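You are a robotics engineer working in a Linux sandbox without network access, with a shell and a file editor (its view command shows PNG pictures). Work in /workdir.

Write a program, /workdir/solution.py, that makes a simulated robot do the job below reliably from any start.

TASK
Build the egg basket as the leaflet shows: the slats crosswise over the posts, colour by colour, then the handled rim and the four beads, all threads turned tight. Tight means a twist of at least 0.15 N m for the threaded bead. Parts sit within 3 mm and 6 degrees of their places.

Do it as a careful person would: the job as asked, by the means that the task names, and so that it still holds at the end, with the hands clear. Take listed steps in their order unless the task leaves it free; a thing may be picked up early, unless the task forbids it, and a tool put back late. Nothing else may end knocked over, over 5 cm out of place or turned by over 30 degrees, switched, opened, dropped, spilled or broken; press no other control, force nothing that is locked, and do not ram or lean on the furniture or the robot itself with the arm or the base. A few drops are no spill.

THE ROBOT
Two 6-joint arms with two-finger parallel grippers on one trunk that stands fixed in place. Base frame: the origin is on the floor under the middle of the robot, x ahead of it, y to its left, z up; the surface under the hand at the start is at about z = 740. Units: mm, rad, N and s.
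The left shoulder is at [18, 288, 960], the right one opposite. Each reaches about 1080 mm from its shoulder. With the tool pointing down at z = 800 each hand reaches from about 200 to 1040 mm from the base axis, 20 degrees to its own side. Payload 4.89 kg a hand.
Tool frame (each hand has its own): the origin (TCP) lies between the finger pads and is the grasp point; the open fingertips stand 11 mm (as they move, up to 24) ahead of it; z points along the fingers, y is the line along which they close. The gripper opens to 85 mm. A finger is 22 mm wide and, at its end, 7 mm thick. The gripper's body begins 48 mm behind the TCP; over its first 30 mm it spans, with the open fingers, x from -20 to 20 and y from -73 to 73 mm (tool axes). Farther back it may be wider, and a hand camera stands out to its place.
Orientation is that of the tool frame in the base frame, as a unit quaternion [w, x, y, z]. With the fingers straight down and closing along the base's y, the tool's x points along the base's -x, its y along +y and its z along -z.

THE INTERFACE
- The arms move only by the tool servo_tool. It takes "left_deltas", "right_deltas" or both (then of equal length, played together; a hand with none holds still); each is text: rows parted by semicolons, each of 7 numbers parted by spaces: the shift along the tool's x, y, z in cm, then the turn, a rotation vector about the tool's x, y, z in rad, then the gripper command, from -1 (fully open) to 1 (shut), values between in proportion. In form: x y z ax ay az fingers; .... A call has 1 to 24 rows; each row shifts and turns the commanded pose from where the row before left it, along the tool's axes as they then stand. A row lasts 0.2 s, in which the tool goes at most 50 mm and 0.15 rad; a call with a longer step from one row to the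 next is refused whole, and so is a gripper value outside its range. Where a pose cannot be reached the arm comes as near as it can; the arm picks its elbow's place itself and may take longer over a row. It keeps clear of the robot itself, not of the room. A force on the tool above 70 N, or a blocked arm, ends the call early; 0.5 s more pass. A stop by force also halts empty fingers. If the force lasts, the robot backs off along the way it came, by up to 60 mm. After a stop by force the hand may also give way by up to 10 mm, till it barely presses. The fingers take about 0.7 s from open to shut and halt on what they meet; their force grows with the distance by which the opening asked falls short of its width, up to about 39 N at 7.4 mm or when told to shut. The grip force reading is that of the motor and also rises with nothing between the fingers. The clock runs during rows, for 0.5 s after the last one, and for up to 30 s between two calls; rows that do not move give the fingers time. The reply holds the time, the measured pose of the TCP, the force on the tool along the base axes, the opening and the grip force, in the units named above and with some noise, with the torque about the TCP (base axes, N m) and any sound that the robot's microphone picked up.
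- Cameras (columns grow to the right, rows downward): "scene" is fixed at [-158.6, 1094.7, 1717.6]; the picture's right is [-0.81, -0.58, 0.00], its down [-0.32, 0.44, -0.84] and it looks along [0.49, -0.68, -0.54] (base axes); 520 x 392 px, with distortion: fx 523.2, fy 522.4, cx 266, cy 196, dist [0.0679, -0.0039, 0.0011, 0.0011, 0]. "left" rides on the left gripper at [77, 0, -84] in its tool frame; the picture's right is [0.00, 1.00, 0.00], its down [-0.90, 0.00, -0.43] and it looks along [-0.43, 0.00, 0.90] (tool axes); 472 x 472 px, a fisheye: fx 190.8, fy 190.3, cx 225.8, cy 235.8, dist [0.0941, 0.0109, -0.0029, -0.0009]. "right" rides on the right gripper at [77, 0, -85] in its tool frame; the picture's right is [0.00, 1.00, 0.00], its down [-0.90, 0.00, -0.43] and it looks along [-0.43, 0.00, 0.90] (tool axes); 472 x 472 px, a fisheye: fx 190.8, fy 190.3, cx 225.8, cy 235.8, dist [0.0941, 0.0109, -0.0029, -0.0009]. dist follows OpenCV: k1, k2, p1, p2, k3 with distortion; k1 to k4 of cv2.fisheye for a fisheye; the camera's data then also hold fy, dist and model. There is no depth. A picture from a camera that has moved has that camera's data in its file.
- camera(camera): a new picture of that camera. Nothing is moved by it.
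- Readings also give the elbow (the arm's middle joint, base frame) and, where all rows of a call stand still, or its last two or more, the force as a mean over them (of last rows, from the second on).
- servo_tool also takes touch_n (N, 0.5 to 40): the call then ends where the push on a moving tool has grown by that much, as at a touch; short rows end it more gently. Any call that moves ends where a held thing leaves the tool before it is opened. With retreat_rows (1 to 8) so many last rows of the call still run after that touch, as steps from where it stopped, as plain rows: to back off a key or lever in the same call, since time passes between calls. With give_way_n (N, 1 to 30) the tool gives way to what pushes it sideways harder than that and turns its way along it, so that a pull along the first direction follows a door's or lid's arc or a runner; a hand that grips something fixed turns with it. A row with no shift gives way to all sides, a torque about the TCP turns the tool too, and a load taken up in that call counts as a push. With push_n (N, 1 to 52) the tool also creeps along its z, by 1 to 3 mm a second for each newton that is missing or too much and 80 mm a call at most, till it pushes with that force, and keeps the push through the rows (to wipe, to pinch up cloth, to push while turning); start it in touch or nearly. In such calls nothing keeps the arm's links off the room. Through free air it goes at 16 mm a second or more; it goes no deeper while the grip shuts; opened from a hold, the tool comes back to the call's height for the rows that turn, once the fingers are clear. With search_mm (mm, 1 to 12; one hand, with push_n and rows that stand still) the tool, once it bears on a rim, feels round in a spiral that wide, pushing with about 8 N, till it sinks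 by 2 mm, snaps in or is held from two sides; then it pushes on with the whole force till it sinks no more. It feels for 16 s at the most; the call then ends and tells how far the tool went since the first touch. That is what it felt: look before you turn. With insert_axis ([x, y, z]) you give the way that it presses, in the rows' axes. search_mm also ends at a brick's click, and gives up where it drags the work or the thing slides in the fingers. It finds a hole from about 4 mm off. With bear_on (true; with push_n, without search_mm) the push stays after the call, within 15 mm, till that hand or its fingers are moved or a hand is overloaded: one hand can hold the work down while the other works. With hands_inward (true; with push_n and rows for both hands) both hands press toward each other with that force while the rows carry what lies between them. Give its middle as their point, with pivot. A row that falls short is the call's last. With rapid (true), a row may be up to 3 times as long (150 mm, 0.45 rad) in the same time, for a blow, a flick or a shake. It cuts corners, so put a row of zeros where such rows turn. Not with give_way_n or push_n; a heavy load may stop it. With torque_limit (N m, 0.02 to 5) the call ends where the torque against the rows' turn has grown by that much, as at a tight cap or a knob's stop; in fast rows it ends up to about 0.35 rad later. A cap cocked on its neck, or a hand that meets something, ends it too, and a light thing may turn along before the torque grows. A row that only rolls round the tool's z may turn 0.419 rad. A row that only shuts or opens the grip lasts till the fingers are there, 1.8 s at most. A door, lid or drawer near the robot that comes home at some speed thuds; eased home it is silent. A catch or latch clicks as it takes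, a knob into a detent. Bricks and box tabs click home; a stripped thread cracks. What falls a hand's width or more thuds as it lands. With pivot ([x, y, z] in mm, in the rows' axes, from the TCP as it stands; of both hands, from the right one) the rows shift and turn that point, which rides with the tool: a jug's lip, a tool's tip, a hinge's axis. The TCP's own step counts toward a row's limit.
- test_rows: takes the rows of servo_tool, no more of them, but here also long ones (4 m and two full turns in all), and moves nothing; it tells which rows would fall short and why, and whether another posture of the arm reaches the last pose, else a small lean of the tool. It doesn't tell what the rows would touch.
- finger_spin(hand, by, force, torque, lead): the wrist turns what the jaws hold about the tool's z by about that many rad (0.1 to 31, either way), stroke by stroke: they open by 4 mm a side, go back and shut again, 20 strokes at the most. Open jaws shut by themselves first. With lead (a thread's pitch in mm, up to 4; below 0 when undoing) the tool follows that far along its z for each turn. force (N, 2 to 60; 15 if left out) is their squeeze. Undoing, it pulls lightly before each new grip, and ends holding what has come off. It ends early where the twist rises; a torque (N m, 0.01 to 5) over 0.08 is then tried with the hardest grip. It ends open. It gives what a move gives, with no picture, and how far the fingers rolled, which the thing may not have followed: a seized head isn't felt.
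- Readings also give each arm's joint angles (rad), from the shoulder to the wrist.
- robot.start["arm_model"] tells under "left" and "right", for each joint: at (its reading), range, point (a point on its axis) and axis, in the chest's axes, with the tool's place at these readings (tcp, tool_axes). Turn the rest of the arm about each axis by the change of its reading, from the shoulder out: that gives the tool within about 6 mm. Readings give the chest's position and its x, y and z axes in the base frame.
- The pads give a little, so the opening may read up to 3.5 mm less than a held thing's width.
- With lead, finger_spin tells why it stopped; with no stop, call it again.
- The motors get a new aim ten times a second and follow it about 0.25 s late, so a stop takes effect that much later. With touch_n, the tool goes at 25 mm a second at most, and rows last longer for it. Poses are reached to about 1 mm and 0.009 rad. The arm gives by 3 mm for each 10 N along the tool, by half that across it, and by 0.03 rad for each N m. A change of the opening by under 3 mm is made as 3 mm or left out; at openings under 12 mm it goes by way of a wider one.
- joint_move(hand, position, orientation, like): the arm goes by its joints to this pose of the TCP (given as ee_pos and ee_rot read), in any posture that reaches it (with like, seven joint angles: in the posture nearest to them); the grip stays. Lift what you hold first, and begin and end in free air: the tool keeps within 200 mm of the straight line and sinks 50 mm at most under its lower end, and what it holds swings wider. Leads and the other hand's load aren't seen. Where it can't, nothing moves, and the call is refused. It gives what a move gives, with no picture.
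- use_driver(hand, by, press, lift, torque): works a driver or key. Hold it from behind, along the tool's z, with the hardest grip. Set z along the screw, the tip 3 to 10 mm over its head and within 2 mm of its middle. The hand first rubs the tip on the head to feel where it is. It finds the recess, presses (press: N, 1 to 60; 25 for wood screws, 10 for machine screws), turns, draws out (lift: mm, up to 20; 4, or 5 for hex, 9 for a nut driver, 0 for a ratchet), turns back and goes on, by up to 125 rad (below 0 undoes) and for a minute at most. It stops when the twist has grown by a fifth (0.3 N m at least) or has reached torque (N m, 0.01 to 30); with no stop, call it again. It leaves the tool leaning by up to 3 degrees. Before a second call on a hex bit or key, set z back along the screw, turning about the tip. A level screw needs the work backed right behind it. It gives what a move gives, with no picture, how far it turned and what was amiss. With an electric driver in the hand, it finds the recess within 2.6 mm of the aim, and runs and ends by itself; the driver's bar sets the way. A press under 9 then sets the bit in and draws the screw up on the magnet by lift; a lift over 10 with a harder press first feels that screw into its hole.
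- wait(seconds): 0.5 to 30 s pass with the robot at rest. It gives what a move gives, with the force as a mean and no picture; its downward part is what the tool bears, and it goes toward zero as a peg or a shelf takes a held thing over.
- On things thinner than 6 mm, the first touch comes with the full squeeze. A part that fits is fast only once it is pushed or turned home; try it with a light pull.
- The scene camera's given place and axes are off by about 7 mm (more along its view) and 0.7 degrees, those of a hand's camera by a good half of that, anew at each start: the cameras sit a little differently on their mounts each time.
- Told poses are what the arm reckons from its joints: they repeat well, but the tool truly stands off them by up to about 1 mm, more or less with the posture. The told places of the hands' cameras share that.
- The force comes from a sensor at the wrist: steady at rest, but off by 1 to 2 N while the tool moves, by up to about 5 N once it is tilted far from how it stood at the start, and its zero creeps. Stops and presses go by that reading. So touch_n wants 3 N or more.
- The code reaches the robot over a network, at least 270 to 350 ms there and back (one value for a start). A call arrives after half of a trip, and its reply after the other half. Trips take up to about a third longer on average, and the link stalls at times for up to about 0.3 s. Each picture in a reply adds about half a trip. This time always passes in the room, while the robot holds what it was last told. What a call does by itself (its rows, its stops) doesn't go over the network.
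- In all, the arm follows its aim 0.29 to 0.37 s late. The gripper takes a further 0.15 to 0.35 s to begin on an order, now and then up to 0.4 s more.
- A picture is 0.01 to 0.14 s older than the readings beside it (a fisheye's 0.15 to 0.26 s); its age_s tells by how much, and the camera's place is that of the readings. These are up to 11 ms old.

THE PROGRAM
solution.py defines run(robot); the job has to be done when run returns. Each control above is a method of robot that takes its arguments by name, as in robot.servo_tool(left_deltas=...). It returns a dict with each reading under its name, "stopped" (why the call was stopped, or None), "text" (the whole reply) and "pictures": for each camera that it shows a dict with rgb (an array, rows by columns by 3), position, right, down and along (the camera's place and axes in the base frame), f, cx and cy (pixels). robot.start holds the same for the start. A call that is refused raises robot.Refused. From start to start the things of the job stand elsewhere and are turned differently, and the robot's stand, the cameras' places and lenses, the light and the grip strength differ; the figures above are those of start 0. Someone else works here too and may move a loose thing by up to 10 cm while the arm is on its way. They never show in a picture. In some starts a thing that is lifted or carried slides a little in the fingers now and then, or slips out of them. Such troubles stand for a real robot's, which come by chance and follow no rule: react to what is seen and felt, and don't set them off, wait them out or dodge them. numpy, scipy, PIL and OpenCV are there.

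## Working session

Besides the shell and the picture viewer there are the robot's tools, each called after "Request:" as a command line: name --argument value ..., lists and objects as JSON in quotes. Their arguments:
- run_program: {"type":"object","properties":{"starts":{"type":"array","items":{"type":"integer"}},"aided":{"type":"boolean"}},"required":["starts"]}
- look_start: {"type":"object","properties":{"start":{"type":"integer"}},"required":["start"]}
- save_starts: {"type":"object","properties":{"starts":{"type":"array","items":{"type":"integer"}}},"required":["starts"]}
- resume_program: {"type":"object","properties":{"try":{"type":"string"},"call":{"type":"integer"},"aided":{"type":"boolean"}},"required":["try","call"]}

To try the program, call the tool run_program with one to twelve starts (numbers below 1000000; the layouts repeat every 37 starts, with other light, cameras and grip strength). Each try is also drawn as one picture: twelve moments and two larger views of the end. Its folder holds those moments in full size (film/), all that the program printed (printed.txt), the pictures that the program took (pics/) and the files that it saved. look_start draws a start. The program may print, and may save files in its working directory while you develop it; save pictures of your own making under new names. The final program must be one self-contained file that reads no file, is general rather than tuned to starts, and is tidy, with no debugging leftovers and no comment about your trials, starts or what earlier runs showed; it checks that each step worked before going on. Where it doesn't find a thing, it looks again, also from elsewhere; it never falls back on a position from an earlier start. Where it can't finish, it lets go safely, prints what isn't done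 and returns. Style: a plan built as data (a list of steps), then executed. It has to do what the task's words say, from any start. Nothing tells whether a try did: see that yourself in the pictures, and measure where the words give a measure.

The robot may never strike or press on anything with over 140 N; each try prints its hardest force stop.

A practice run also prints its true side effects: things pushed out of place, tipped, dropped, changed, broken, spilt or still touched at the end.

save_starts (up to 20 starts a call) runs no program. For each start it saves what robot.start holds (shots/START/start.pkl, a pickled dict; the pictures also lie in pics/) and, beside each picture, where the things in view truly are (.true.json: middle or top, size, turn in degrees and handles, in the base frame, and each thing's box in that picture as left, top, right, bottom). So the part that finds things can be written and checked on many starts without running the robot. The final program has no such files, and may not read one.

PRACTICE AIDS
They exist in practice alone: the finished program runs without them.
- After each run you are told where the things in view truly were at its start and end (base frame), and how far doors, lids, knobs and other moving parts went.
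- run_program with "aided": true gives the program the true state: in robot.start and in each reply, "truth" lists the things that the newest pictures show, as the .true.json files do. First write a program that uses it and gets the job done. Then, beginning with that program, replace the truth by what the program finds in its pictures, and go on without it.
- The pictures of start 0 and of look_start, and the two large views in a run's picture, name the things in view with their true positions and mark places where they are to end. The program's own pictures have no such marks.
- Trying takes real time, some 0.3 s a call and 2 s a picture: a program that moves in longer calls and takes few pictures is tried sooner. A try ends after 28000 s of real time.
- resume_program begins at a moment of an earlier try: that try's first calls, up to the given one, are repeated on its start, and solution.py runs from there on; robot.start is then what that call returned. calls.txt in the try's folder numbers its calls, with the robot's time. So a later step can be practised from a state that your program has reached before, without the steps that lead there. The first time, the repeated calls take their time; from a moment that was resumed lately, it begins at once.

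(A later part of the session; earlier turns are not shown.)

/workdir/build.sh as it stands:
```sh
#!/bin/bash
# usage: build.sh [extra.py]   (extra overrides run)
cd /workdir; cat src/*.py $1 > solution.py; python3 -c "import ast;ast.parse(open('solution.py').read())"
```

```bash
cd /workdir && for s in 0 1 2 3 5 7; do echo "== $s"; sed -n '/STEP set the floor/,$p' runs/021_start$s/diag.txt | cut -c1-220; done
```

```text
== 0
[50 124] STEP set the floor board in place
[52 135]   track wood board True [0.91] (624.7 -2.2 739.9|0.0 0.0 24.6)
[54 140]   track wood board True [0.87] (624.7 -1.6 739.9|0.0 0.0 24.5)
[57 148]   take left wood board w7.6 f[-0.3 -0.2 -2.4] in (0.0 -73.4 42.5|-69.3 -166.0 0.2)
[58 150] FAULT (668.1 124.0 852.5|0.1 -0.0 24.5) over (623.0 124.3 739.9|0.0 0.0 4.7)
[61 156] TROUBLE in relocate : injected
[89 216]   find_stray wood (False, '(679.1 163.7 751.4|0.2 0.4 -54.3)') ag [0.52 0.21 0.24 0.47 0.85 0.85 0.85]
[89 216]   find_board (679.1 163.7 751.4|0.4 0.2 35.7) 0.76
[98 248]   find_stray green (True, '(577.7 135.6 780.7|-17.5 39.0 -7.8)') ag [0.33 0.29 0.36 0.5  0.42 0.56 0.56]
[107 277]   find_stray pink (False, '(668.2 192.3 739.9|0.0 0.0 173.2)') ag [0.95 0.64 0.44 0.39 0.65 0.45 0.98]
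[107 277]   find_parts wo(679 164) gr(604 -287) ye(693 291) ye(598 -131) pi(713 -195) wh(863 212) bl(765 -99) bl(807 -14) bl(870 -182) bl(881 -45) gr(578 136) pi(668 192) ag 0.76 0.95 0.97 0.93 0.99 0.94 0.90 0.88 0.84 0
[109 285]   track wood board True [0.86] (679.6 163.4 751.4|0.4 0.2 35.7)
[111 289]   track wood board True [0.89] (679.5 164.0 751.4|0.4 0.2 35.6)
[114 296]   take left wood board w7.6 f[-0.9 -0.5 -2.6] in (-0.7 -73.5 42.7|68.6 166.3 -0.0)
[116 305]   stop row 24 (left hand): TOUCH
[116 305]   let_go wood board off (-0.8 1.1 -0.1|0.2 0.1 -0.2) [-0.5 -0.2  0.4]
[119 309]   track wood board True [0.85] (494.0 283.9 739.9|0.0 0.0 35.5)
[136 339]   find_board (494.1 285.0 739.9|0.0 0.0 36.4) 0.84
[136 339]   find_parts wo(494 285) gr(602 -287) gr(623 124) ye(597 -131) ye(693 292) pi(668 188) pi(713 -195) wh(863 212) bl(765 -98) bl(870 -182) bl(807 -14) bl(881 -45) ag 0.84 0.89 0.93 0.96 0.96 0.96 0.97 0.95 0.91 0
[139 352]   track wood board True [0.83] (494.0 284.1 739.9|0.0 0.0 35.4)
[141 357]   track wood board True [0.81 0.37 0.56 0.81 0.81] (494.1 284.3 739.9|0.0 0.0 35.5)
[144 364]   take left wood board w7.6 f[-0.6  0.3 -1.6] in (-0.9 -73.5 43.0|68.9 166.0 -0.1)
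[146 374]   stop row 24 (left hand): TOUCH
[146 374]   let_go wood board off (-0.1 0.1 -0.1|-0.1 0.0 0.0) [-0.9  0.3 -0.1]
[149 378]   track wood board True [0.88] (583.9 -0.8 739.9|0.0 0.0 0.1)
[149 378] STEP lay the first green slat
[151 382]   track green slat True [0.91] (623.0 123.8 739.9|0.0 0.0 4.5)
[153 387]   track green slat False [0.33 0.32 0.3  0.23 0.14] (623.0 123.8 739.9|0.0 0.0 4.5)
[153 387] TROUBLE in take : the green slat is not where it was
[171 419]   track wood board True [0.78 0.77 0.78 0.78 0.77] (585.3 0.4 739.9|0.0 0.0 0.1)
[171 419]   find_parts wo(585 0) gr(604 -286) gr(569 142) ye(597 -130) ye(693 291) pi(713 -195) pi(667 188) wh(863 212) bl(807 -14) bl(764 -98) bl(870 -181) bl(881 -45) ag 0.75 0.90 0.91 0.96 0.94 0.99 0.94 0.96 0.92 0.9
[174 432]   track green slat True [0.99] (569.6 142.2 739.9|0.0 0.0 0.8)
[176 437]   track green slat True [0.97] (569.5 142.0 739.9|0.0 0.0 1.0)
[179 445]   take left green slat w18.1 f[-0.7 -0.6 -0.3] in (-0.3 -0.5 26.5|0.1 -179.9 0.2)
[182 450]   track wood board True [0.93] (584.4 -0.4 739.9|0.0 0.0 -0.3)
[182 450]   sight (-0.0 -0.5 25.7|0.1 -179.6 0.1) 1.00
[184 453]   track wood board True [0.9] (584.6 -0.5 739.9|0.0 0.0 -0.2)
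[184 453]   sight (0.0 -0.5 25.7|0.0 -179.7 0.3) 0.98
[186 459]   stop row 17 (left hand): TOUCH
[186 459]   let_go green slat off (0.6 0.4 1.0|0.4 -0.2 0.1) [ 0.  -0.7  0.7]
[190 465]   track wood board True [0.9] (584.7 -0.3 739.9|0.0 0.0 -0.4)
[190 465]   check_seated 0.84
[190 465] STEP lay the second green slat
== 1
[40 89] STEP set the floor board in place
[42 101]   track wood board True [0.98] (690.9 -54.9 739.5|-0.0 -0.0 -102.2)
[44 105]   track wood board True [0.99] (691.1 -54.8 739.5|-0.0 -0.0 -102.3)
[47 113]   take right wood board w7.6 f[ 0.3  0.3 -1.6] in (1.0 73.3 43.1|-166.2 69.0 -0.0)
[48 116] FAULT (860.4 -81.3 853.4|0.3 0.0 -102.2) over (820.7 -111.5 739.5|0.0 0.0 0.0)
[51 121] TROUBLE in relocate : injected
[79 181]   find_stray wood (False, '(868.8 -136.6 754.7|-10.7 6.3 -84.7)') ag [0.53 0.25 0.38 0.54 0.86 0.86 0.86]
[79 181]   find_board (868.8 -136.6 754.7|-10.7 6.3 -84.7) 0.77
[88 216]   find_stray blue None ag [0.97 0.78 0.93 0.89 0.46 0.46 0.33]
[88 216]   find_parts wo(869 -137) gr(641 -381) gr(596 56) ye(563 176) ye(711 -179) pi(686 -276) pi(776 65) wh(870 205) bl(803 -366) bl(871 -266) ag 0.77 0.93 0.96 0.99 0.98 0.99 0.99 0.96 0.93 0.90
[90 224]   track wood board True [0.8  0.53 0.8  0.47 0.46] (869.3 -136.0 754.7|-10.7 6.3 -84.5)
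[92 227]   track wood board True [0.82 0.55 0.58 0.49 0.47] (869.3 -136.0 754.7|-10.7 6.3 -84.5)
[95 235]   take right wood board w7.6 f[ 0.9  0.6 -1.2] in (0.1 73.8 42.7|-69.1 166.1 0.2)
[97 245]   stop row 24 (right hand): TOUCH
[97 245]   let_go wood board off (-1.1 -0.3 0.1|0.1 0.0 -0.0) [0.4 0.5 0.3]
[100 249]   track wood board True [0.91] (494.5 -268.7 739.5|0.0 0.0 -85.4)
[118 282]   find_board (494.2 -269.2 739.5|0.0 0.0 94.8) 0.85
[118 282]   find_parts wo(494 -269) gr(596 56) gr(641 -381) ye(563 176) ye(710 -179) pi(776 66) pi(686 -275) wh(870 205) bl(813 -125) bl(803 -365) bl(837 -199) bl(870 -266) ag 0.85 0.94 0.92 1.00 0.99 0.99 0.96 0.96 0.93
[120 292]   track wood board True [0.91] (494.6 -268.8 739.5|0.0 0.0 -85.3)
[122 296]   track wood board True [0.96] (494.8 -268.8 739.5|0.0 0.0 -85.2)
[125 304]   take right wood board w7.6 f[-0.1  0.1 -1.4] in (0.1 73.1 42.3|68.6 -166.3 -0.1)
[127 314]   stop row 24 (right hand): TOUCH
[127 314]   let_go wood board off (0.7 1.0 -0.1|0.2 -0.2 -0.0) [0.6 0.6 0.5]
[130 318]   track wood board True [0.95] (585.5 -58.3 739.5|0.0 0.0 -0.5)
[130 318] STEP lay the first green slat
[132 321]   track green slat True [0.99] (641.5 -380.6 739.5|0.0 0.0 13.3)
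[134 326]   track green slat True [1.] (641.7 -380.6 739.5|0.0 0.0 13.5)
[137 334]   take right green slat w18.0 f[-0.3 -0.2  0. ] in (-0.1 -0.4 26.4|-0.1 179.9 0.0)
[140 341]   track wood board True [0.97] (585.5 -58.0 739.5|0.0 0.0 -1.0)
[140 341]   sight (0.1 0.8 26.1|0.6 -179.9 0.3) 0.98
[142 344]   track wood board True [0.98] (585.7 -58.1 739.5|0.0 0.0 -0.9)
[142 344]   sight (0.3 0.8 26.1|-0.5 179.8 -0.4) 1.00
[144 350]   stop row 18 (right hand): TOUCH
[144 350]   let_go green slat off (0.4 -0.1 0.4|-0.1 -0.2 0.2) [0.7 0.1 1.1]
[148 356]   track wood board True [0.9] (586.2 -58.5 739.5|0.0 0.0 -1.0)
[148 356]   check_seated 0.76
[148 356] STEP lay the second green slat
== 2
[40 92] STEP set the floor board in place
[43 107]   track wood board True [0.98] (888.3 36.6 740.2|-0.0 -0.0 -172.7)
[45 112]   track wood board True [1.] (888.2 36.9 740.2|-0.0 -0.0 -172.6)
[48 120]   take left wood board w7.6 f[-0.6  0.4 -1.4] in (1.0 -73.2 43.0|166.3 68.9 -0.2)
[49 123] FAULT (609.9 72.9 852.4|-0.3 0.3 -172.6) over (609.4 73.4 740.2|0.0 0.0 79.8)
[52 128] TROUBLE in relocate : injected
[80 190]   find_stray wood (False, '(588.3 90.3 749.2|-1.6 -6.6 8.4)') ag [0.53 0.27 0.24 0.5  0.87 0.87 0.87]
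[80 190]   find_board (588.3 90.3 749.2|-1.6 -6.6 8.4) 0.71
[89 224]   find_stray green (True, '(565.1 37.2 777.1|2.5 57.8 -29.7)') ag [0.58 0.66 0.51 0.68 0.55 0.51 0.68]
[89 224]   find_parts wo(588 90) gr(697 -319) ye(691 309) ye(713 -106) pi(778 -219) pi(713 160) wh(906 263) bl(817 -81) bl(898 -118) bl(934 -232) bl(951 -78) gr(565 37) ag 0.71 0.93 1.00 0.93 0.94 0.91 0.94 0.93 0.91 0.8
[91 231]   track wood board True [0.88] (589.1 90.2 749.2|-1.6 -6.6 8.3)
[93 235]   track wood board True [0.84] (589.4 90.5 749.2|-1.6 -6.6 8.4)
[96 243]   take left wood board w7.6 f[ 0.5  0.6 -1.8] in (1.0 -73.0 42.9|-68.3 -166.1 0.2)
[98 252]   stop row 24 (left hand): TOUCH
[98 252]   let_go wood board off (0.5 -1.4 -0.7|-0.2 0.2 0.0) [ 0.3 -0.7  0.7]
[101 256]   track wood board True [0.85] (510.0 283.5 740.2|0.0 0.0 8.7)
[128 319]   find_stray wood (False, '(509.9 283.4 740.2|0.0 0.0 -81.4)') ag [0.76 0.19 0.44 0.74 0.91 0.91 0.89]
[128 319]   find_board (509.9 283.4 740.2|0.0 0.0 8.6) 0.57
[128 319]   find_parts wo(510 283) gr(612 72) gr(698 -320) ye(714 -107) ye(691 309) pi(779 -220) pi(712 160) wh(906 263) bl(819 -81) bl(899 -119) bl(935 -233) bl(951 -78) ag 0.57 0.87 0.97 0.96 0.85 0.96 0.92 0.87 0.95 0
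[130 330]   track wood board True [0.86] (510.3 283.4 740.2|0.0 0.0 8.8)
[132 335]   track wood board True [0.82 0.49 0.53 0.63 0.82] (510.7 283.6 740.2|0.0 0.0 8.6)
[135 342]   take left wood board w7.6 f[ 0.3  0.2 -2.1] in (0.7 -73.5 42.4|68.8 166.2 0.0)
[137 351]   stop row 24 (left hand): TOUCH
[137 351]   let_go wood board off (1.5 -0.2 0.1|-0.2 -0.1 0.0) [0.5 0.6 0.3]
[140 355]   track wood board True [0.81 0.8  0.59 0.81 0.81] (481.5 74.7 740.2|0.0 0.0 0.0)
[140 355] STEP lay the first green slat
[143 362]   track green slat True [0.94] (697.4 -318.8 740.2|0.0 0.0 53.0)
[145 368]   track green slat True [0.92] (697.5 -318.4 740.2|0.0 0.0 53.0)
[148 375]   take right green slat w18.0 f[-0.8  0.8  0.3] in (0.3 -0.1 27.3|-0.2 -179.8 -0.1)
[151 383]   track wood board True [0.96] (481.5 75.3 740.2|0.0 0.0 0.1)
[151 383]   sight (0.1 0.3 26.6|-0.4 -179.4 0.4) 0.95
[153 386]   track wood board True [0.94] (481.6 75.2 740.2|0.0 0.0 0.0)
[153 386]   sight (0.2 0.3 26.6|-0.4 -179.5 0.4) 0.96
[155 392]   stop row 17 (right hand): TOUCH
[155 392]   let_go green slat off (1.0 0.3 0.9|0.2 0.1 -0.1) [-0.2  0.2  1.8]
[159 398]   track wood board True [0.89] (482.1 75.2 740.2|0.0 0.0 -0.3)
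[159 398]   check_seated 0.82
[159 398] STEP lay the second green slat
== 3
[40 88] STEP set the floor board in place
[42 97]   track wood board True [0.88] (767.4 -82.0 739.5|-0.0 -0.0 -93.6)
[44 102]   track wood board True [0.98] (767.2 -81.9 739.5|-0.0 -0.0 -93.4)
[47 109]   take right wood board w7.7 f[ 0.2  0.1 -1.5] in (-1.2 73.9 42.3|-69.2 166.1 -0.4)
[48 112] FAULT (583.9 -23.3 852.4|-0.0 -0.1 -58.8) over (634.2 -53.2 739.5|0.0 0.0 59.2)
[51 117] TROUBLE in relocate : injected
[70 148]   find_board (560.2 -183.0 739.5|0.0 0.0 71.4) 0.83
[70 148]   find_parts wo(560 -183) gr(770 -403) gr(635 -53) ye(651 156) ye(659 -254) pi(783 30) pi(750 -265) wh(958 89) bl(888 -397) bl(872 -327) bl(882 -202) bl(908 -91) ag 0.83 0.95 0.78 0.96 0.99 0.96 0.95 0.97 0.91 0
[72 158]   track wood board True [1.] (560.1 -183.2 739.5|-0.0 -0.0 -108.6)
[74 162]   track wood board True [0.99] (560.1 -182.7 739.5|-0.0 -0.0 -108.6)
[77 170]   take right wood board w7.7 f[ 0.   0.2 -1.5] in (0.3 73.7 42.1|-166.1 69.1 -0.3)
[79 179]   stop row 24 (right hand): TOUCH
[79 179]   let_go wood board off (0.3 -0.7 -0.1|0.1 -0.2 0.3) [0.1 0.2 0.5]
[82 183]   track wood board True [0.93] (509.3 16.3 739.5|-0.0 -0.0 -179.5)
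[82 183] STEP lay the first green slat
[84 187]   track green slat True [1.] (770.1 -403.1 739.5|0.0 0.0 -14.0)
[86 192]   track green slat True [1.] (770.6 -403.4 739.5|0.0 0.0 -14.0)
[89 200]   take right green slat w18.0 f[ 0.1  0.  -0.4] in (-0.4 0.2 26.1|-0.0 179.8 0.1)
[92 207]   track wood board True [0.93] (509.6 16.6 739.5|0.0 0.0 0.3)
[92 207]   sight (-0.1 0.5 27.0|-0.0 180.0 -0.0) 1.00
[94 210]   track wood board True [0.92] (509.8 16.0 739.5|0.0 0.0 0.3)
[94 210]   sight (-0.0 0.5 26.9|-0.0 180.0 0.0) 1.00
[96 216]   stop row 17 (right hand): TOUCH
[96 216]   let_go green slat off (-0.2 -0.0 0.4|-0.1 0.2 0.2) [0.3 0.1 0.2]
[100 222]   track wood board True [0.89] (509.9 16.1 739.5|0.0 0.0 0.4)
[100 222]   check_seated 0.75
[100 222] STEP lay the second green slat
== 5
[40 94] STEP set the floor board in place
[43 110]   track wood board True [0.92] (884.3 59.2 739.6|0.0 0.0 179.8)
[45 115]   track wood board True [0.96] (884.3 59.5 739.6|0.0 0.0 179.9)
[48 123]   take left wood board w7.6 f[ 0.2 -0.1 -1.5] in (-0.5 -72.7 42.9|166.4 68.6 0.2)
[49 126] FAULT (704.9 144.2 852.6|-0.0 -0.0 179.9) over (684.6 89.3 739.6|0.0 0.0 -25.0)
[52 131] TROUBLE in relocate : injected
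[80 194]   find_stray wood (False, '(663.4 178.7 750.3|-7.8 -1.3 88.6)') ag [0.5  0.14 0.4  0.51 0.91 0.91 0.91]
[80 194]   find_board (663.4 178.7 750.3|-9.0 6.4 178.4) 0.82
[80 194]   find_parts wo(663 179) gr(726 -312) gr(685 89) ye(654 288) ye(656 -123) pi(768 -225) pi(783 234) wh(959 235) bl(757 -137) bl(836 -98) bl(907 -178) bl(907 -74) ag 0.83 0.95 1.00 0.99 1.00 0.99 0.97 0.95 0.95 0.
[82 206]   track wood board True [0.86] (663.6 178.5 750.3|-4.1 -5.8 -1.1)
[84 210]   track wood board True [0.9] (664.2 178.8 750.3|-4.1 -5.8 -1.3)
[87 218]   take left wood board w7.6 f[ 0.1 -0.1 -1.5] in (0.3 -73.4 42.4|68.8 166.3 -0.2)
[89 227]   stop row 24 (left hand): TOUCH
[89 227]   let_go wood board off (-0.0 0.1 -1.0|0.1 -0.1 -0.2) [0.  0.  0.6]
[92 231]   track wood board True [0.88] (494.1 149.3 739.6|0.0 0.0 -1.8)
[109 263]   find_board (494.4 149.6 739.6|0.0 0.0 -1.6) 0.86
[109 263]   find_parts wo(494 150) gr(685 89) gr(726 -311) ye(656 -123) ye(653 288) pi(783 234) pi(767 -225) wh(959 235) bl(757 -136) bl(836 -98) bl(906 -178) bl(906 -75) ag 0.86 0.97 0.94 1.00 0.98 0.99 0.99 0.94 0.96 0
[112 277]   track wood board True [0.84] (494.1 149.4 739.6|0.0 0.0 -1.8)
[114 282]   track wood board True [0.9] (494.5 149.5 739.6|0.0 0.0 -1.7)
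[117 290]   take left wood board w7.6 f[ 0.  -0.5 -1.6] in (0.5 -73.2 43.3|-68.5 -166.3 -0.0)
[119 299]   stop row 24 (left hand): TOUCH
[119 299]   let_go wood board off (-0.5 -0.2 -0.1|-0.2 -0.1 -0.2) [ 0.1 -0.2  0.2]
[122 303]   track wood board True [0.9] (523.6 13.7 739.6|0.0 0.0 -0.3)
[122 303] STEP lay the first green slat
[125 311]   track green slat True [0.99] (726.6 -311.3 739.6|0.0 0.0 9.1)
[127 316]   track green slat True [1.] (726.4 -310.9 739.6|0.0 0.0 9.0)
[130 325]   take right green slat w18.0 f[ 0.  -0.3 -0.5] in (0.8 1.1 27.8|0.4 -179.8 0.2)
[133 332]   track wood board True [0.98] (524.0 14.9 739.6|0.0 0.0 -0.7)
[133 332]   sight (0.2 0.2 27.5|-0.2 -179.8 -0.1) 0.97
[135 335]   track wood board True [1.] (524.0 14.6 739.6|0.0 0.0 -0.7)
[135 335]   sight (0.4 0.3 27.3|-0.1 -179.8 0.0) 0.97
[137 342]   stop row 17 (right hand): TOUCH
[137 342]   let_go green slat off (0.0 -0.7 0.4|-0.3 -0.0 0.3) [ 0.1 -0.1  1.4]
[141 348]   track wood board True [0.9] (523.9 13.8 739.6|0.0 0.0 -0.8)
[141 348]   check_seated 0.77
[141 348] STEP lay the second green slat
== 7
[40 90] STEP set the floor board in place
[43 104]   track wood board True [0.87] (840.3 21.8 739.8|0.0 0.0 71.3)
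[45 108]   track wood board True [0.88] (840.1 22.1 739.8|0.0 0.0 71.4)
[48 116]   take left wood board w7.6 f[ 0.4 -0.5 -1.7] in (0.8 -73.6 42.9|-68.6 -166.2 0.2)
[49 118] FAULT (819.6 -107.3 852.7|-0.0 0.0 71.4) over (829.2 -117.4 739.8|0.0 0.0 0.0)
[52 124] TROUBLE in relocate : injected
[80 187]   find_stray wood (False, '(812.5 -72.3 756.0|-9.2 7.9 70.2)') ag [0.88 0.4  0.11 0.19 0.87 0.87 0.87]
[80 187]   find_board (812.5 -72.3 756.0|-9.2 7.9 70.2) 0.83
[89 219]   find_stray blue None ag [0.78 0.94 0.94 0.9  0.25 0.25 0.25]
[89 219]   find_parts wo(813 -72) gr(705 -320) gr(596 96) ye(597 308) ye(719 -119) pi(655 -209) pi(750 228) wh(934 246) bl(802 -284) bl(865 -193) bl(918 -163) ag 0.83 1.00 0.95 1.00 1.00 0.99 0.99 0.98 0.94 0.94 0.90
[91 226]   track wood board True [0.93] (812.6 -72.0 756.0|-8.6 -10.1 -109.0)
[93 230]   track wood board True [0.98] (812.7 -72.2 756.0|-8.6 -10.1 -109.1)
[96 237]   take right wood board w7.6 f[-1.5  0.2 -2.2] in (-0.0 73.6 42.6|166.0 -69.1 -0.1)
[98 247]   stop row 24 (right hand): TOUCH
[98 247]   let_go wood board off (-0.1 0.6 -0.1|0.1 0.3 0.1) [-0.5  0.   0.1]
[101 251]   track wood board True [0.92] (495.2 -300.6 739.8|-0.0 -0.0 -109.4)
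[119 284]   find_board (494.9 -300.2 739.8|0.0 0.0 71.1) 0.75
[119 284]   find_parts wo(495 -300) gr(705 -320) gr(596 96) ye(719 -119) ye(597 309) pi(750 228) pi(655 -209) wh(935 246) bl(802 -284) bl(919 -163) bl(866 -193) bl(832 -116) ag 0.75 0.98 0.94 1.00 0.99 0.99 0.99 0.97 0.9
[121 295]   track wood board True [0.93] (495.3 -300.0 739.8|-0.0 -0.0 -109.5)
[123 299]   track wood board True [0.97] (495.5 -300.0 739.8|-0.0 -0.0 -109.5)
[126 307]   take right wood board w7.6 f[-1.2 -0.4 -1.9] in (-0.3 73.4 42.3|68.8 -166.2 -0.3)
[128 317]   stop row 24 (right hand): TOUCH
[128 317]   let_go wood board off (0.6 0.8 -0.2|0.0 -0.2 -0.2) [-1.  -0.1  0.8]
[131 321]   track wood board True [0.95] (540.2 -74.3 739.8|0.0 0.0 -0.1)
[131 321] STEP lay the first green slat
[133 324]   track green slat True [0.97] (705.0 -319.5 739.8|0.0 0.0 -1.1)
[135 329]   track green slat True [0.96] (705.3 -319.8 739.8|0.0 0.0 -1.1)
[138 337]   take right green slat w18.1 f[-0.6 -0.2 -0.5] in (0.7 -0.9 26.7|-0.2 -179.8 -0.2)
[141 343]   track wood board True [0.92] (540.7 -74.3 739.8|0.0 0.0 -0.6)
[141 343]   sight (0.9 0.0 25.6|-0.0 -179.3 0.2) 0.96
[143 346]   track wood board True [0.91] (541.0 -74.3 739.8|0.0 0.0 -0.8)
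[143 346]   sight (0.9 0.0 25.5|-0.0 -179.2 0.1) 0.97
[145 353]   stop row 17 (right hand): TOUCH
[145 353]   let_go green slat off (-0.4 1.0 1.4|0.2 0.3 -0.0) [-1.1 -0.5 -0.2]
[149 358]   track wood board True [0.79 0.79 0.57 0.79 0.79] (541.0 -73.8 739.8|0.0 0.0 -0.8)
[149 358]   check_seated 0.75
[149 358] STEP lay the second green slat
```

```bash
cd /workdir && ./build.sh x_spy.py && cat t17.py
```

```text
import pickle,glob,numpy as np,re,sys
for r in sys.argv[1:]:
    log,st=pickle.load(open(f'runs/{r}/log2.pkl','rb'))
    first=min(k for k,v in st.items() if v[0].startswith('tighten'))
    line='';W=''
    for i,(n,k,c) in enumerate(log[first:],first):
        if n!='servo_tool': continue
        hs=[h for h in('left','right') if h+'_deltas' in k]
        rows=k[hs[0]+'_deltas'].count(';')+1
        if rows==4 and len(hs)==1 and c[hs[0]+'_grip_width']<28:
            line+=' %s%.0f'%(hs[0][0],100*c[hs[0]+'_torque'][2]); W+=' %.0f/%.1f'%(100*c[hs[0]+'_torque'][2],c[hs[0]+'_grip_width']); g=c[hs[0]+'_gripper_force']
        elif 'torque_limit' in k: line+=' S'+('!' if c['stopped'] else '')
        elif line[-1:]!='|': line+=' [%d]|'%i
    print(r,g,line,'\n',W[:600]); print({k:v[0] for k,v in st.items() if k>=first})
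```

Request:
run_program --starts '[20,11,49,50,51,54,56,57,60,74]' --aided true

```text
start 20: the program ran to its end; ended at 1499 s after 584 calls; force stops 0; side effects: none; picture: runs/022_start20/film.png
truly, at the start (base frame, mm): basket floor board middle [815.0, -18.0, 771.0], turned 122.0 degrees; basket slat middle [614.0, -18.0, 746.0], turned -138.0 degrees; basket slat middle [493.0, -263.0, 746.0], turned 27.0 degrees; basket slat middle [618.0, -105.0, 746.0], turned -172.0 degrees; basket slat middle [635.0, 242.0, 746.0], turned 39.0 degrees; basket slat middle [618.0, 76.0, 746.0], turned -3.0 degrees; basket slat middle [622.0, -160.0, 746.0], turned -2.0 degrees; handled basket rim middle [861.0, 191.0, 789.0], turned -83.0 degrees; threaded bead middle [750.0, -145.0, 752.0], turned 143.0 degrees; threaded bead middle [823.0, -259.0, 752.0], turned 23.0 degrees; threaded bead middle [702.0, -256.0, 752.0], turned 72.0 degrees; threaded bead middle [883.0, -220.0, 752.0], turned -8.0 degrees
truly, at the end (base frame, mm): basket floor board middle [469.0, -15.0, 771.0], turned 168.0 degrees; basket slat middle [458.0, -66.0, 755.0], turned 168.0 degrees; basket slat middle [480.0, 36.0, 755.0], turned -12.0 degrees; basket slat middle [520.0, -26.0, 767.0], turned -102.0 degrees; basket slat middle [418.0, -4.0, 767.0], turned -102.0 degrees; basket slat middle [480.0, 35.0, 779.0], turned -12.0 degrees; basket slat middle [458.0, -66.0, 779.0], turned -12.0 degrees; handled basket rim middle [468.0, -16.0, 834.0], turned -12.0 degrees; threaded bead middle [407.0, -55.0, 805.0], turned 163.0 degrees; threaded bead middle [429.0, 46.0, 805.0], turned -51.0 degrees; threaded bead middle [531.0, 25.0, 805.0], turned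 71.0 degrees; threaded bead middle [509.0, -77.0, 805.0], turned 53.0 degrees
lay the second green slat: the green slat is not where it was
start the far right bead: the blue bead has slid in the fingers
The basket is built and all four beads are tight.

start 11: the program ran to its end; ended at 1487 s after 593 calls; force stops 0; side effects: none; picture: runs/022_start11/film.png
truly, at the start (base frame, mm): basket floor board middle [814.0, -381.0, 771.0], turned -9.0 degrees; basket slat middle [691.0, -40.0, 746.0], turned 94.0 degrees; basket slat middle [747.0, -235.0, 746.0], turned -17.0 degrees; basket slat middle [788.0, -113.0, 746.0], turned 0.0 degrees; basket slat middle [678.0, 227.0, 746.0], turned -60.0 degrees; basket slat middle [753.0, 90.0, 746.0], turned -27.0 degrees; basket slat middle [786.0, -164.0, 746.0], turned -2.0 degrees; handled basket rim middle [957.0, 204.0, 789.0], turned -175.0 degrees; threaded bead middle [777.0, -34.0, 752.0], turned -148.0 degrees; threaded bead middle [902.0, -71.0, 752.0], turned 8.0 degrees; threaded bead middle [877.0, -239.0, 752.0], turned 60.0 degrees; threaded bead middle [906.0, 4.0, 752.0], turned -178.0 degrees
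truly, at the end (base frame, mm): basket floor board middle [567.0, -4.0, 771.0], turned -2.0 degrees; basket slat middle [566.0, -56.0, 755.0], turned -2.0 degrees; basket slat middle [569.0, 47.0, 755.0], turned -2.0 degrees; basket slat middle [619.0, -6.0, 767.0], turned 88.0 degrees; basket slat middle [515.0, -2.0, 767.0], turned -92.0 degrees; basket slat middle [569.0, 47.0, 779.0], turned -2.0 degrees; basket slat middle [566.0, -56.0, 779.0], turned -2.0 degrees; handled basket rim middle [567.0, -4.0, 834.0], turned 178.0 degrees; threaded bead middle [617.0, -58.0, 805.0], turned -108.0 degrees; threaded bead middle [621.0, 46.0, 805.0], turned -102.0 degrees; threaded bead middle [517.0, 50.0, 805.0], turned -5.0 degrees; threaded bead middle [513.0, -54.0, 805.0], turned 174.0 degrees
put on the handled rim: the left arm did not get through: stopped in row 7 (left hand): the held thing left the tool; the commanded pose is now the measured one
The basket is built and all four beads are tight.

start 49: the program ran to its end; ended at 1202 s after 473 calls; force stops 0; side effects: none; picture: runs/022_start49/film.png
truly, at the start (base frame, mm): basket floor board middle [642.0, 25.0, 771.0], turned -117.0 degrees; basket slat middle [673.0, 159.0, 746.0], turned 179.0 degrees; basket slat middle [761.0, -292.0, 746.0], turned 176.0 degrees; basket slat middle [661.0, -144.0, 746.0], turned 163.0 degrees; basket slat middle [734.0, 333.0, 746.0], turned -145.0 degrees; basket slat middle [729.0, 247.0, 746.0], turned 1.0 degrees; basket slat middle [797.0, -84.0, 746.0], turned 94.0 degrees; handled basket rim middle [912.0, 223.0, 789.0], turned -83.0 degrees; threaded bead middle [776.0, 83.0, 752.0], turned -159.0 degrees; threaded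 bead middle [913.0, -26.0, 752.0], turned 142.0 degrees; threaded bead middle [866.0, -199.0, 752.0], turned 152.0 degrees; threaded bead middle [840.0, 26.0, 752.0], turned 55.0 degrees
truly, at the end (base frame, mm): basket floor board middle [587.0, -6.0, 771.0], turned 177.0 degrees; basket slat middle [584.0, -58.0, 755.0], turned 177.0 degrees; basket slat middle [589.0, 46.0, 755.0], turned 177.0 degrees; basket slat middle [638.0, -8.0, 767.0], turned -92.0 degrees; basket slat middle [535.0, -4.0, 767.0], turned 87.0 degrees; basket slat middle [589.0, 45.0, 779.0], turned -2.0 degrees; basket slat middle [584.0, -58.0, 779.0], turned -2.0 degrees; handled basket rim middle [587.0, -7.0, 834.0], turned -3.0 degrees; threaded bead middle [537.0, 48.0, 805.0], turned 170.0 degrees; threaded bead middle [533.0, -56.0, 805.0], turned 171.0 degrees; threaded bead middle [637.0, -61.0, 805.0], turned -134.0 degrees; threaded bead middle [641.0, 43.0, 805.0], turned -21.0 degrees; pincushion middle [763.0, 640.0, 758.0], turned 90.0 degrees
lay the first yellow slat: the left arm did not get through: stopped in row 8 (left hand): the held thing left the tool; the commanded pose is now the measured one
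The basket is built and all four beads are tight.

start 50: the program ran to its end; ended at 1012 s after 398 calls; force stops 0; side effects: none; picture: runs/022_start50/film.png
truly, at the start (base frame, mm): basket floor board middle [581.0, 2.0, 771.0], turned 177.0 degrees; basket slat middle [744.0, -13.0, 746.0], turned -160.0 degrees; basket slat middle [655.0, -289.0, 746.0], turned -141.0 degrees; basket slat middle [608.0, -121.0, 746.0], turned -178.0 degrees; basket slat middle [658.0, 317.0, 746.0], turned 49.0 degrees; basket slat middle [648.0, 175.0, 746.0], turned -180.0 degrees; basket slat middle [652.0, -200.0, 746.0], turned 8.0 degrees; handled basket rim middle [814.0, 205.0, 789.0], turned -85.0 degrees; threaded bead middle [801.0, -89.0, 752.0], turned -4.0 degrees; threaded bead middle [800.0, -187.0, 752.0], turned -95.0 degrees; threaded bead middle [757.0, -270.0, 752.0], turned -35.0 degrees; threaded bead middle [850.0, -142.0, 752.0], turned 12.0 degrees
truly, at the end (base frame, mm): basket floor board middle [588.0, -5.0, 771.0], turned 175.0 degrees; basket slat middle [582.0, -57.0, 755.0], turned 174.0 degrees; basket slat middle [592.0, 46.0, 755.0], turned 174.0 degrees; basket slat middle [639.0, -10.0, 767.0], turned -96.0 degrees; basket slat middle [535.0, 0.0, 767.0], turned -96.0 degrees; basket slat middle [592.0, 46.0, 779.0], turned 175.0 degrees; basket slat middle [582.0, -57.0, 779.0], turned -5.0 degrees; handled basket rim middle [587.0, -6.0, 834.0], turned -5.0 degrees; threaded bead middle [531.0, -52.0, 805.0], turned 18.0 degrees; threaded bead middle [635.0, -62.0, 805.0], turned -45.0 degrees; threaded bead middle [541.0, 51.0, 805.0], turned -107.0 degrees; threaded bead middle [644.0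, 41.0, 805.0], turned -104.0 degrees
lay the first yellow slat: the yellow slat is not where it was
The basket is built and all four beads are tight.

start 51: the program ran to its end; ended at 1134 s after 447 calls; force stops 0; side effects: none; picture: runs/022_start51/film.png
truly, at the start (base frame, mm): basket floor board middle [748.0, -27.0, 771.0], turned 47.0 degrees; basket slat middle [790.0, 115.0, 746.0], turned 7.0 degrees; basket slat middle [690.0, -325.0, 746.0], turned 175.0 degrees; basket slat middle [771.0, -184.0, 746.0], turned 6.0 degrees; basket slat middle [856.0, 262.0, 746.0], turned 110.0 degrees; basket slat middle [668.0, 196.0, 746.0], turned 101.0 degrees; basket slat middle [738.0, -243.0, 746.0], turned -9.0 degrees; handled basket rim middle [982.0, 246.0, 789.0], turned 171.0 degrees; threaded bead middle [896.0, -7.0, 752.0], turned 15.0 degrees; threaded bead middle [930.0, -233.0, 752.0], turned -84.0 degrees; threaded bead middle [902.0, -140.0, 752.0], turned 66.0 degrees; threaded bead middle [872.0, -228.0, 752.0], turned -91.0 degrees
truly, at the end (base frame, mm): basket floor board middle [587.0, 2.0, 771.0], turned -3.0 degrees; basket slat middle [585.0, -49.0, 755.0], turned -3.0 degrees; basket slat middle [589.0, 54.0, 755.0], turned 177.0 degrees; basket slat middle [535.0, 5.0, 767.0], turned 87.0 degrees; basket slat middle [639.0, 0.0, 767.0], turned 87.0 degrees; basket slat middle [584.0, -50.0, 779.0], turned 177.0 degrees; basket slat middle [589.0, 54.0, 779.0], turned -3.0 degrees; handled basket rim middle [587.0, 2.0, 834.0], turned 177.0 degrees; threaded bead middle [533.0, -47.0, 805.0], turned 13.0 degrees; threaded bead middle [637.0, -52.0, 805.0], turned -20.0 degrees; threaded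 bead middle [642.0, 52.0, 805.0], turned -45.0 degrees; threaded bead middle [538.0, 57.0, 805.0], turned -163.0 degrees
put on the handled rim: the left arm did not get through: stopped in row 4 (left hand): the held thing left the tool; the commanded pose is now the measured one
The basket is built and all four beads are tight.

start 54: the program ran to its end; ended at 1083 s after 395 calls; force stops 0; side effects: none; picture: runs/022_start54/film.png
truly, at the start (base frame, mm): basket floor board middle [775.0, 47.0, 771.0], turned -92.0 degrees; basket slat middle [843.0, 160.0, 746.0], turned -11.0 degrees; basket slat middle [624.0, -240.0, 746.0], turned 105.0 degrees; basket slat middle [785.0, -73.0, 746.0], turned -16.0 degrees; basket slat middle [764.0, 301.0, 746.0], turned -10.0 degrees; basket slat middle [607.0, 141.0, 746.0], turned 12.0 degrees; basket slat middle [773.0, -143.0, 746.0], turned 12.0 degrees; handled basket rim middle [1000.0, 241.0, 789.0], turned -84.0 degrees; threaded bead middle [958.0, -62.0, 752.0], turned -97.0 degrees; threaded bead middle [791.0, -218.0, 752.0], turned -87.0 degrees; threaded bead middle [893.0, -178.0, 752.0], turned 44.0 degrees; threaded bead middle [885.0, -109.0, 752.0], turned -36.0 degrees
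truly, at the end (base frame, mm): basket floor board middle [586.0, 0.0, 771.0], turned 178.0 degrees; basket slat middle [588.0, 52.0, 755.0], turned -2.0 degrees; basket slat middle [584.0, -52.0, 755.0], turned 178.0 degrees; basket slat middle [637.0, -2.0, 767.0], turned 88.0 degrees; basket slat middle [533.0, 3.0, 767.0], turned -92.0 degrees; basket slat middle [588.0, 53.0, 779.0], turned -2.0 degrees; basket slat middle [583.0, -51.0, 779.0], turned -3.0 degrees; handled basket rim middle [586.0, 0.0, 834.0], turned -2.0 degrees; threaded bead middle [531.0, -50.0, 805.0], turned -72.0 degrees; threaded bead middle [536.0, 54.0, 805.0], turned -150.0 degrees; threaded bead middle [635.0, -54.0, 805.0], turned 111.0 degrees; threaded bead middle [640.0, 50.0, 805.0], turned -143.0 degrees
The basket is built and all four beads are tight.

start 56: the program ran to its end; ended at 1180 s after 484 calls; force stops 0; side effects: none; picture: runs/022_start56/film.png
truly, at the start (base frame, mm): basket floor board middle [689.0, 13.0, 771.0], turned 87.0 degrees; basket slat middle [598.0, 154.0, 746.0], turned -7.0 degrees; basket slat middle [638.0, -316.0, 746.0], turned -32.0 degrees; basket slat middle [509.0, 13.0, 746.0], turned 26.0 degrees; basket slat middle [522.0, 223.0, 746.0], turned -26.0 degrees; basket slat middle [701.0, 208.0, 746.0], turned 96.0 degrees; basket slat middle [616.0, -204.0, 746.0], turned -18.0 degrees; handled basket rim middle [810.0, 221.0, 789.0], turned -87.0 degrees; threaded bead middle [718.0, -126.0, 752.0], turned 159.0 degrees; threaded bead middle [778.0, -191.0, 752.0], turned 70.0 degrees; threaded bead middle [772.0, -257.0, 752.0], turned 151.0 degrees; threaded bead middle [795.0, -94.0, 752.0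], turned 172.0 degrees
truly, at the end (base frame, mm): basket floor board middle [679.0, -5.0, 771.0], turned -2.0 degrees; basket slat middle [677.0, -57.0, 755.0], turned -2.0 degrees; basket slat middle [681.0, 47.0, 755.0], turned -2.0 degrees; basket slat middle [731.0, -7.0, 767.0], turned 88.0 degrees; basket slat middle [627.0, -3.0, 767.0], turned -92.0 degrees; basket slat middle [677.0, -57.0, 779.0], turned 178.0 degrees; basket slat middle [680.0, 47.0, 779.0], turned -2.0 degrees; handled basket rim middle [678.0, -5.0, 834.0], turned -2.0 degrees; threaded bead middle [733.0, 45.0, 805.0], turned 113.0 degrees; threaded bead middle [729.0, -59.0, 805.0], turned 137.0 degrees; threaded bead middle [629.0, 49.0, 805.0], turned 71.0 degrees; threaded bead middle [625.0, -55.0, 805.0], turned -138.0 degrees; pincushion middle [663.0, 640.0, 758.0], turned 90.0 degrees
start the near right bead: the blue bead has slid in the fingers
The basket is built and all four beads are tight.

start 57: the program ran to its end; ended at 994 s after 384 calls; force stops 0; side effects: none; picture: runs/022_start57/film.png
truly, at the start (base frame, mm): basket floor board middle [815.0, -18.0, 771.0], turned 122.0 degrees; basket slat middle [614.0, -18.0, 746.0], turned -138.0 degrees; basket slat middle [493.0, -263.0, 746.0], turned 27.0 degrees; basket slat middle [618.0, -105.0, 746.0], turned -172.0 degrees; basket slat middle [635.0, 242.0, 746.0], turned 39.0 degrees; basket slat middle [618.0, 76.0, 746.0], turned -3.0 degrees; basket slat middle [622.0, -160.0, 746.0], turned -2.0 degrees; handled basket rim middle [861.0, 191.0, 789.0], turned -83.0 degrees; threaded bead middle [750.0, -145.0, 752.0], turned 143.0 degrees; threaded bead middle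 [823.0, -259.0, 752.0], turned 23.0 degrees; threaded bead middle [702.0, -256.0, 752.0], turned 72.0 degrees; threaded bead middle [883.0, -220.0, 752.0], turned -8.0 degrees
truly, at the end (base frame, mm): basket floor board middle [467.0, -14.0, 771.0], turned 167.0 degrees; basket slat middle [456.0, -64.0, 755.0], turned 167.0 degrees; basket slat middle [478.0, 37.0, 755.0], turned -12.0 degrees; basket slat middle [517.0, -26.0, 767.0], turned -103.0 degrees; basket slat middle [416.0, -3.0, 767.0], turned -103.0 degrees; basket slat middle [478.0, 37.0, 779.0], turned -12.0 degrees; basket slat middle [455.0, -64.0, 779.0], turned -13.0 degrees; handled basket rim middle [467.0, -14.0, 834.0], turned -12.0 degrees; threaded bead middle [405.0, -53.0, 805.0], turned 162.0 degrees; threaded bead middle [428.0, 48.0, 805.0], turned -57.0 degrees; threaded bead middle [506.0, -76.0, 805.0], turned 135.0 degrees; threaded bead middle [529.0, 26.0, 805.0], turned -132.0 degrees; pincushion middle [713.0, 590.0, 758.0], turned 90.0 degrees
The basket is built and all four beads are tight.

start 60: the program ran to its end; ended at 1127 s after 425 calls; force stops 0; side effects: none; picture: runs/022_start60/film.png
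truly, at the start (base frame, mm): basket floor board middle [732.0, -72.0, 771.0], turned 79.0 degrees; basket slat middle [703.0, 35.0, 746.0], turned -2.0 degrees; basket slat middle [536.0, -371.0, 746.0], turned -117.0 degrees; basket slat middle [773.0, -206.0, 746.0], turned 10.0 degrees; basket slat middle [732.0, 202.0, 746.0], turned -7.0 degrees; basket slat middle [682.0, 119.0, 746.0], turned 29.0 degrees; basket slat middle [741.0, -289.0, 746.0], turned 30.0 degrees; handled basket rim middle [910.0, 126.0, 789.0], turned -89.0 degrees; threaded bead middle [910.0, -83.0, 752.0], turned 109.0 degrees; threaded bead middle [869.0, -223.0, 752.0], turned 88.0 degrees; threaded bead middle [681.0, -415.0, 752.0], turned -139.0 degrees; threaded bead middle [892.0, -291.0, 752.0], turned 106.0 degrees
truly, at the end (base frame, mm): basket floor board middle [525.0, -19.0, 771.0], turned -1.0 degrees; basket slat middle [524.0, -71.0, 755.0], turned -1.0 degrees; basket slat middle [526.0, 33.0, 755.0], turned 179.0 degrees; basket slat middle [577.0, -19.0, 767.0], turned 89.0 degrees; basket slat middle [473.0, -18.0, 767.0], turned -91.0 degrees; basket slat middle [524.0, -71.0, 779.0], turned -1.0 degrees; basket slat middle [526.0, 33.0, 779.0], turned -1.0 degrees; handled basket rim middle [525.0, -19.0, 834.0], turned -1.0 degrees; threaded bead middle [473.0, -71.0, 805.0], turned 139.0 degrees; threaded bead middle [578.0, 32.0, 805.0], turned -19.0 degrees; threaded bead middle [474.0, 33.0, 805.0], turned 161.0 degrees; threaded bead middle [577.0, -72.0, 805.0], turned 178.0 degrees; pincushion middle [763.0, 540.0, 758.0], turned 90.0 degrees
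lay the first yellow slat: the yellow slat is not where it was
lay the second pink slat: the left arm did not get through: stopped in row 10 (left hand): the held thing left the tool; the commanded pose is now the measured one
The basket is built and all four beads are tight.

start 74: the program ran to its end; ended at 1185 s after 442 calls; force stops 0; side effects: none; picture: runs/022_start74/film.png
truly, at the start (base frame, mm): basket floor board middle [625.0, -1.0, 771.0], turned 25.0 degrees; basket slat middle [624.0, 125.0, 746.0], turned -175.0 degrees; basket slat middle [603.0, -286.0, 746.0], turned 74.0 degrees; basket slat middle [597.0, -130.0, 746.0], turned -9.0 degrees; basket slat middle [694.0, 292.0, 746.0], turned -24.0 degrees; basket slat middle [670.0, 189.0, 746.0], turned -15.0 degrees; basket slat middle [713.0, -194.0, 746.0], turned 6.0 degrees; handled basket rim middle [864.0, 213.0, 789.0], turned -89.0 degrees; threaded bead middle [807.0, -13.0, 752.0], turned 145.0 degrees; threaded bead middle [882.0, -44.0, 752.0], turned -159.0 degrees; threaded bead middle [870.0, -180.0, 752.0], turned -101.0 degrees; threaded bead middle [765.0, -97.0, 752.0], turned 109.0 degrees
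truly, at the end (base frame, mm): basket floor board middle [587.0, 4.0, 771.0], turned -3.0 degrees; basket slat middle [591.0, 55.0, 755.0], turned 177.0 degrees; basket slat middle [585.0, -48.0, 755.0], turned -4.0 degrees; basket slat middle [639.0, 0.0, 767.0], turned 87.0 degrees; basket slat middle [535.0, 7.0, 767.0], turned -93.0 degrees; basket slat middle [590.0, 55.0, 779.0], turned -3.0 degrees; basket slat middle [584.0, -48.0, 779.0], turned -4.0 degrees; handled basket rim middle [587.0, 4.0, 834.0], turned -4.0 degrees; threaded bead middle [538.0, 58.0, 805.0], turned 112.0 degrees; threaded bead middle [533.0, -45.0, 805.0], turned -158.0 degrees; threaded bead middle [636.0, -51.0, 805.0], turned -34.0 degrees; threaded bead middle [642.0, 53.0, 805.0], turned -43.0 degrees
start the far left bead: the blue bead has slid in the fingers
The basket is built and all four beads are tight.
```

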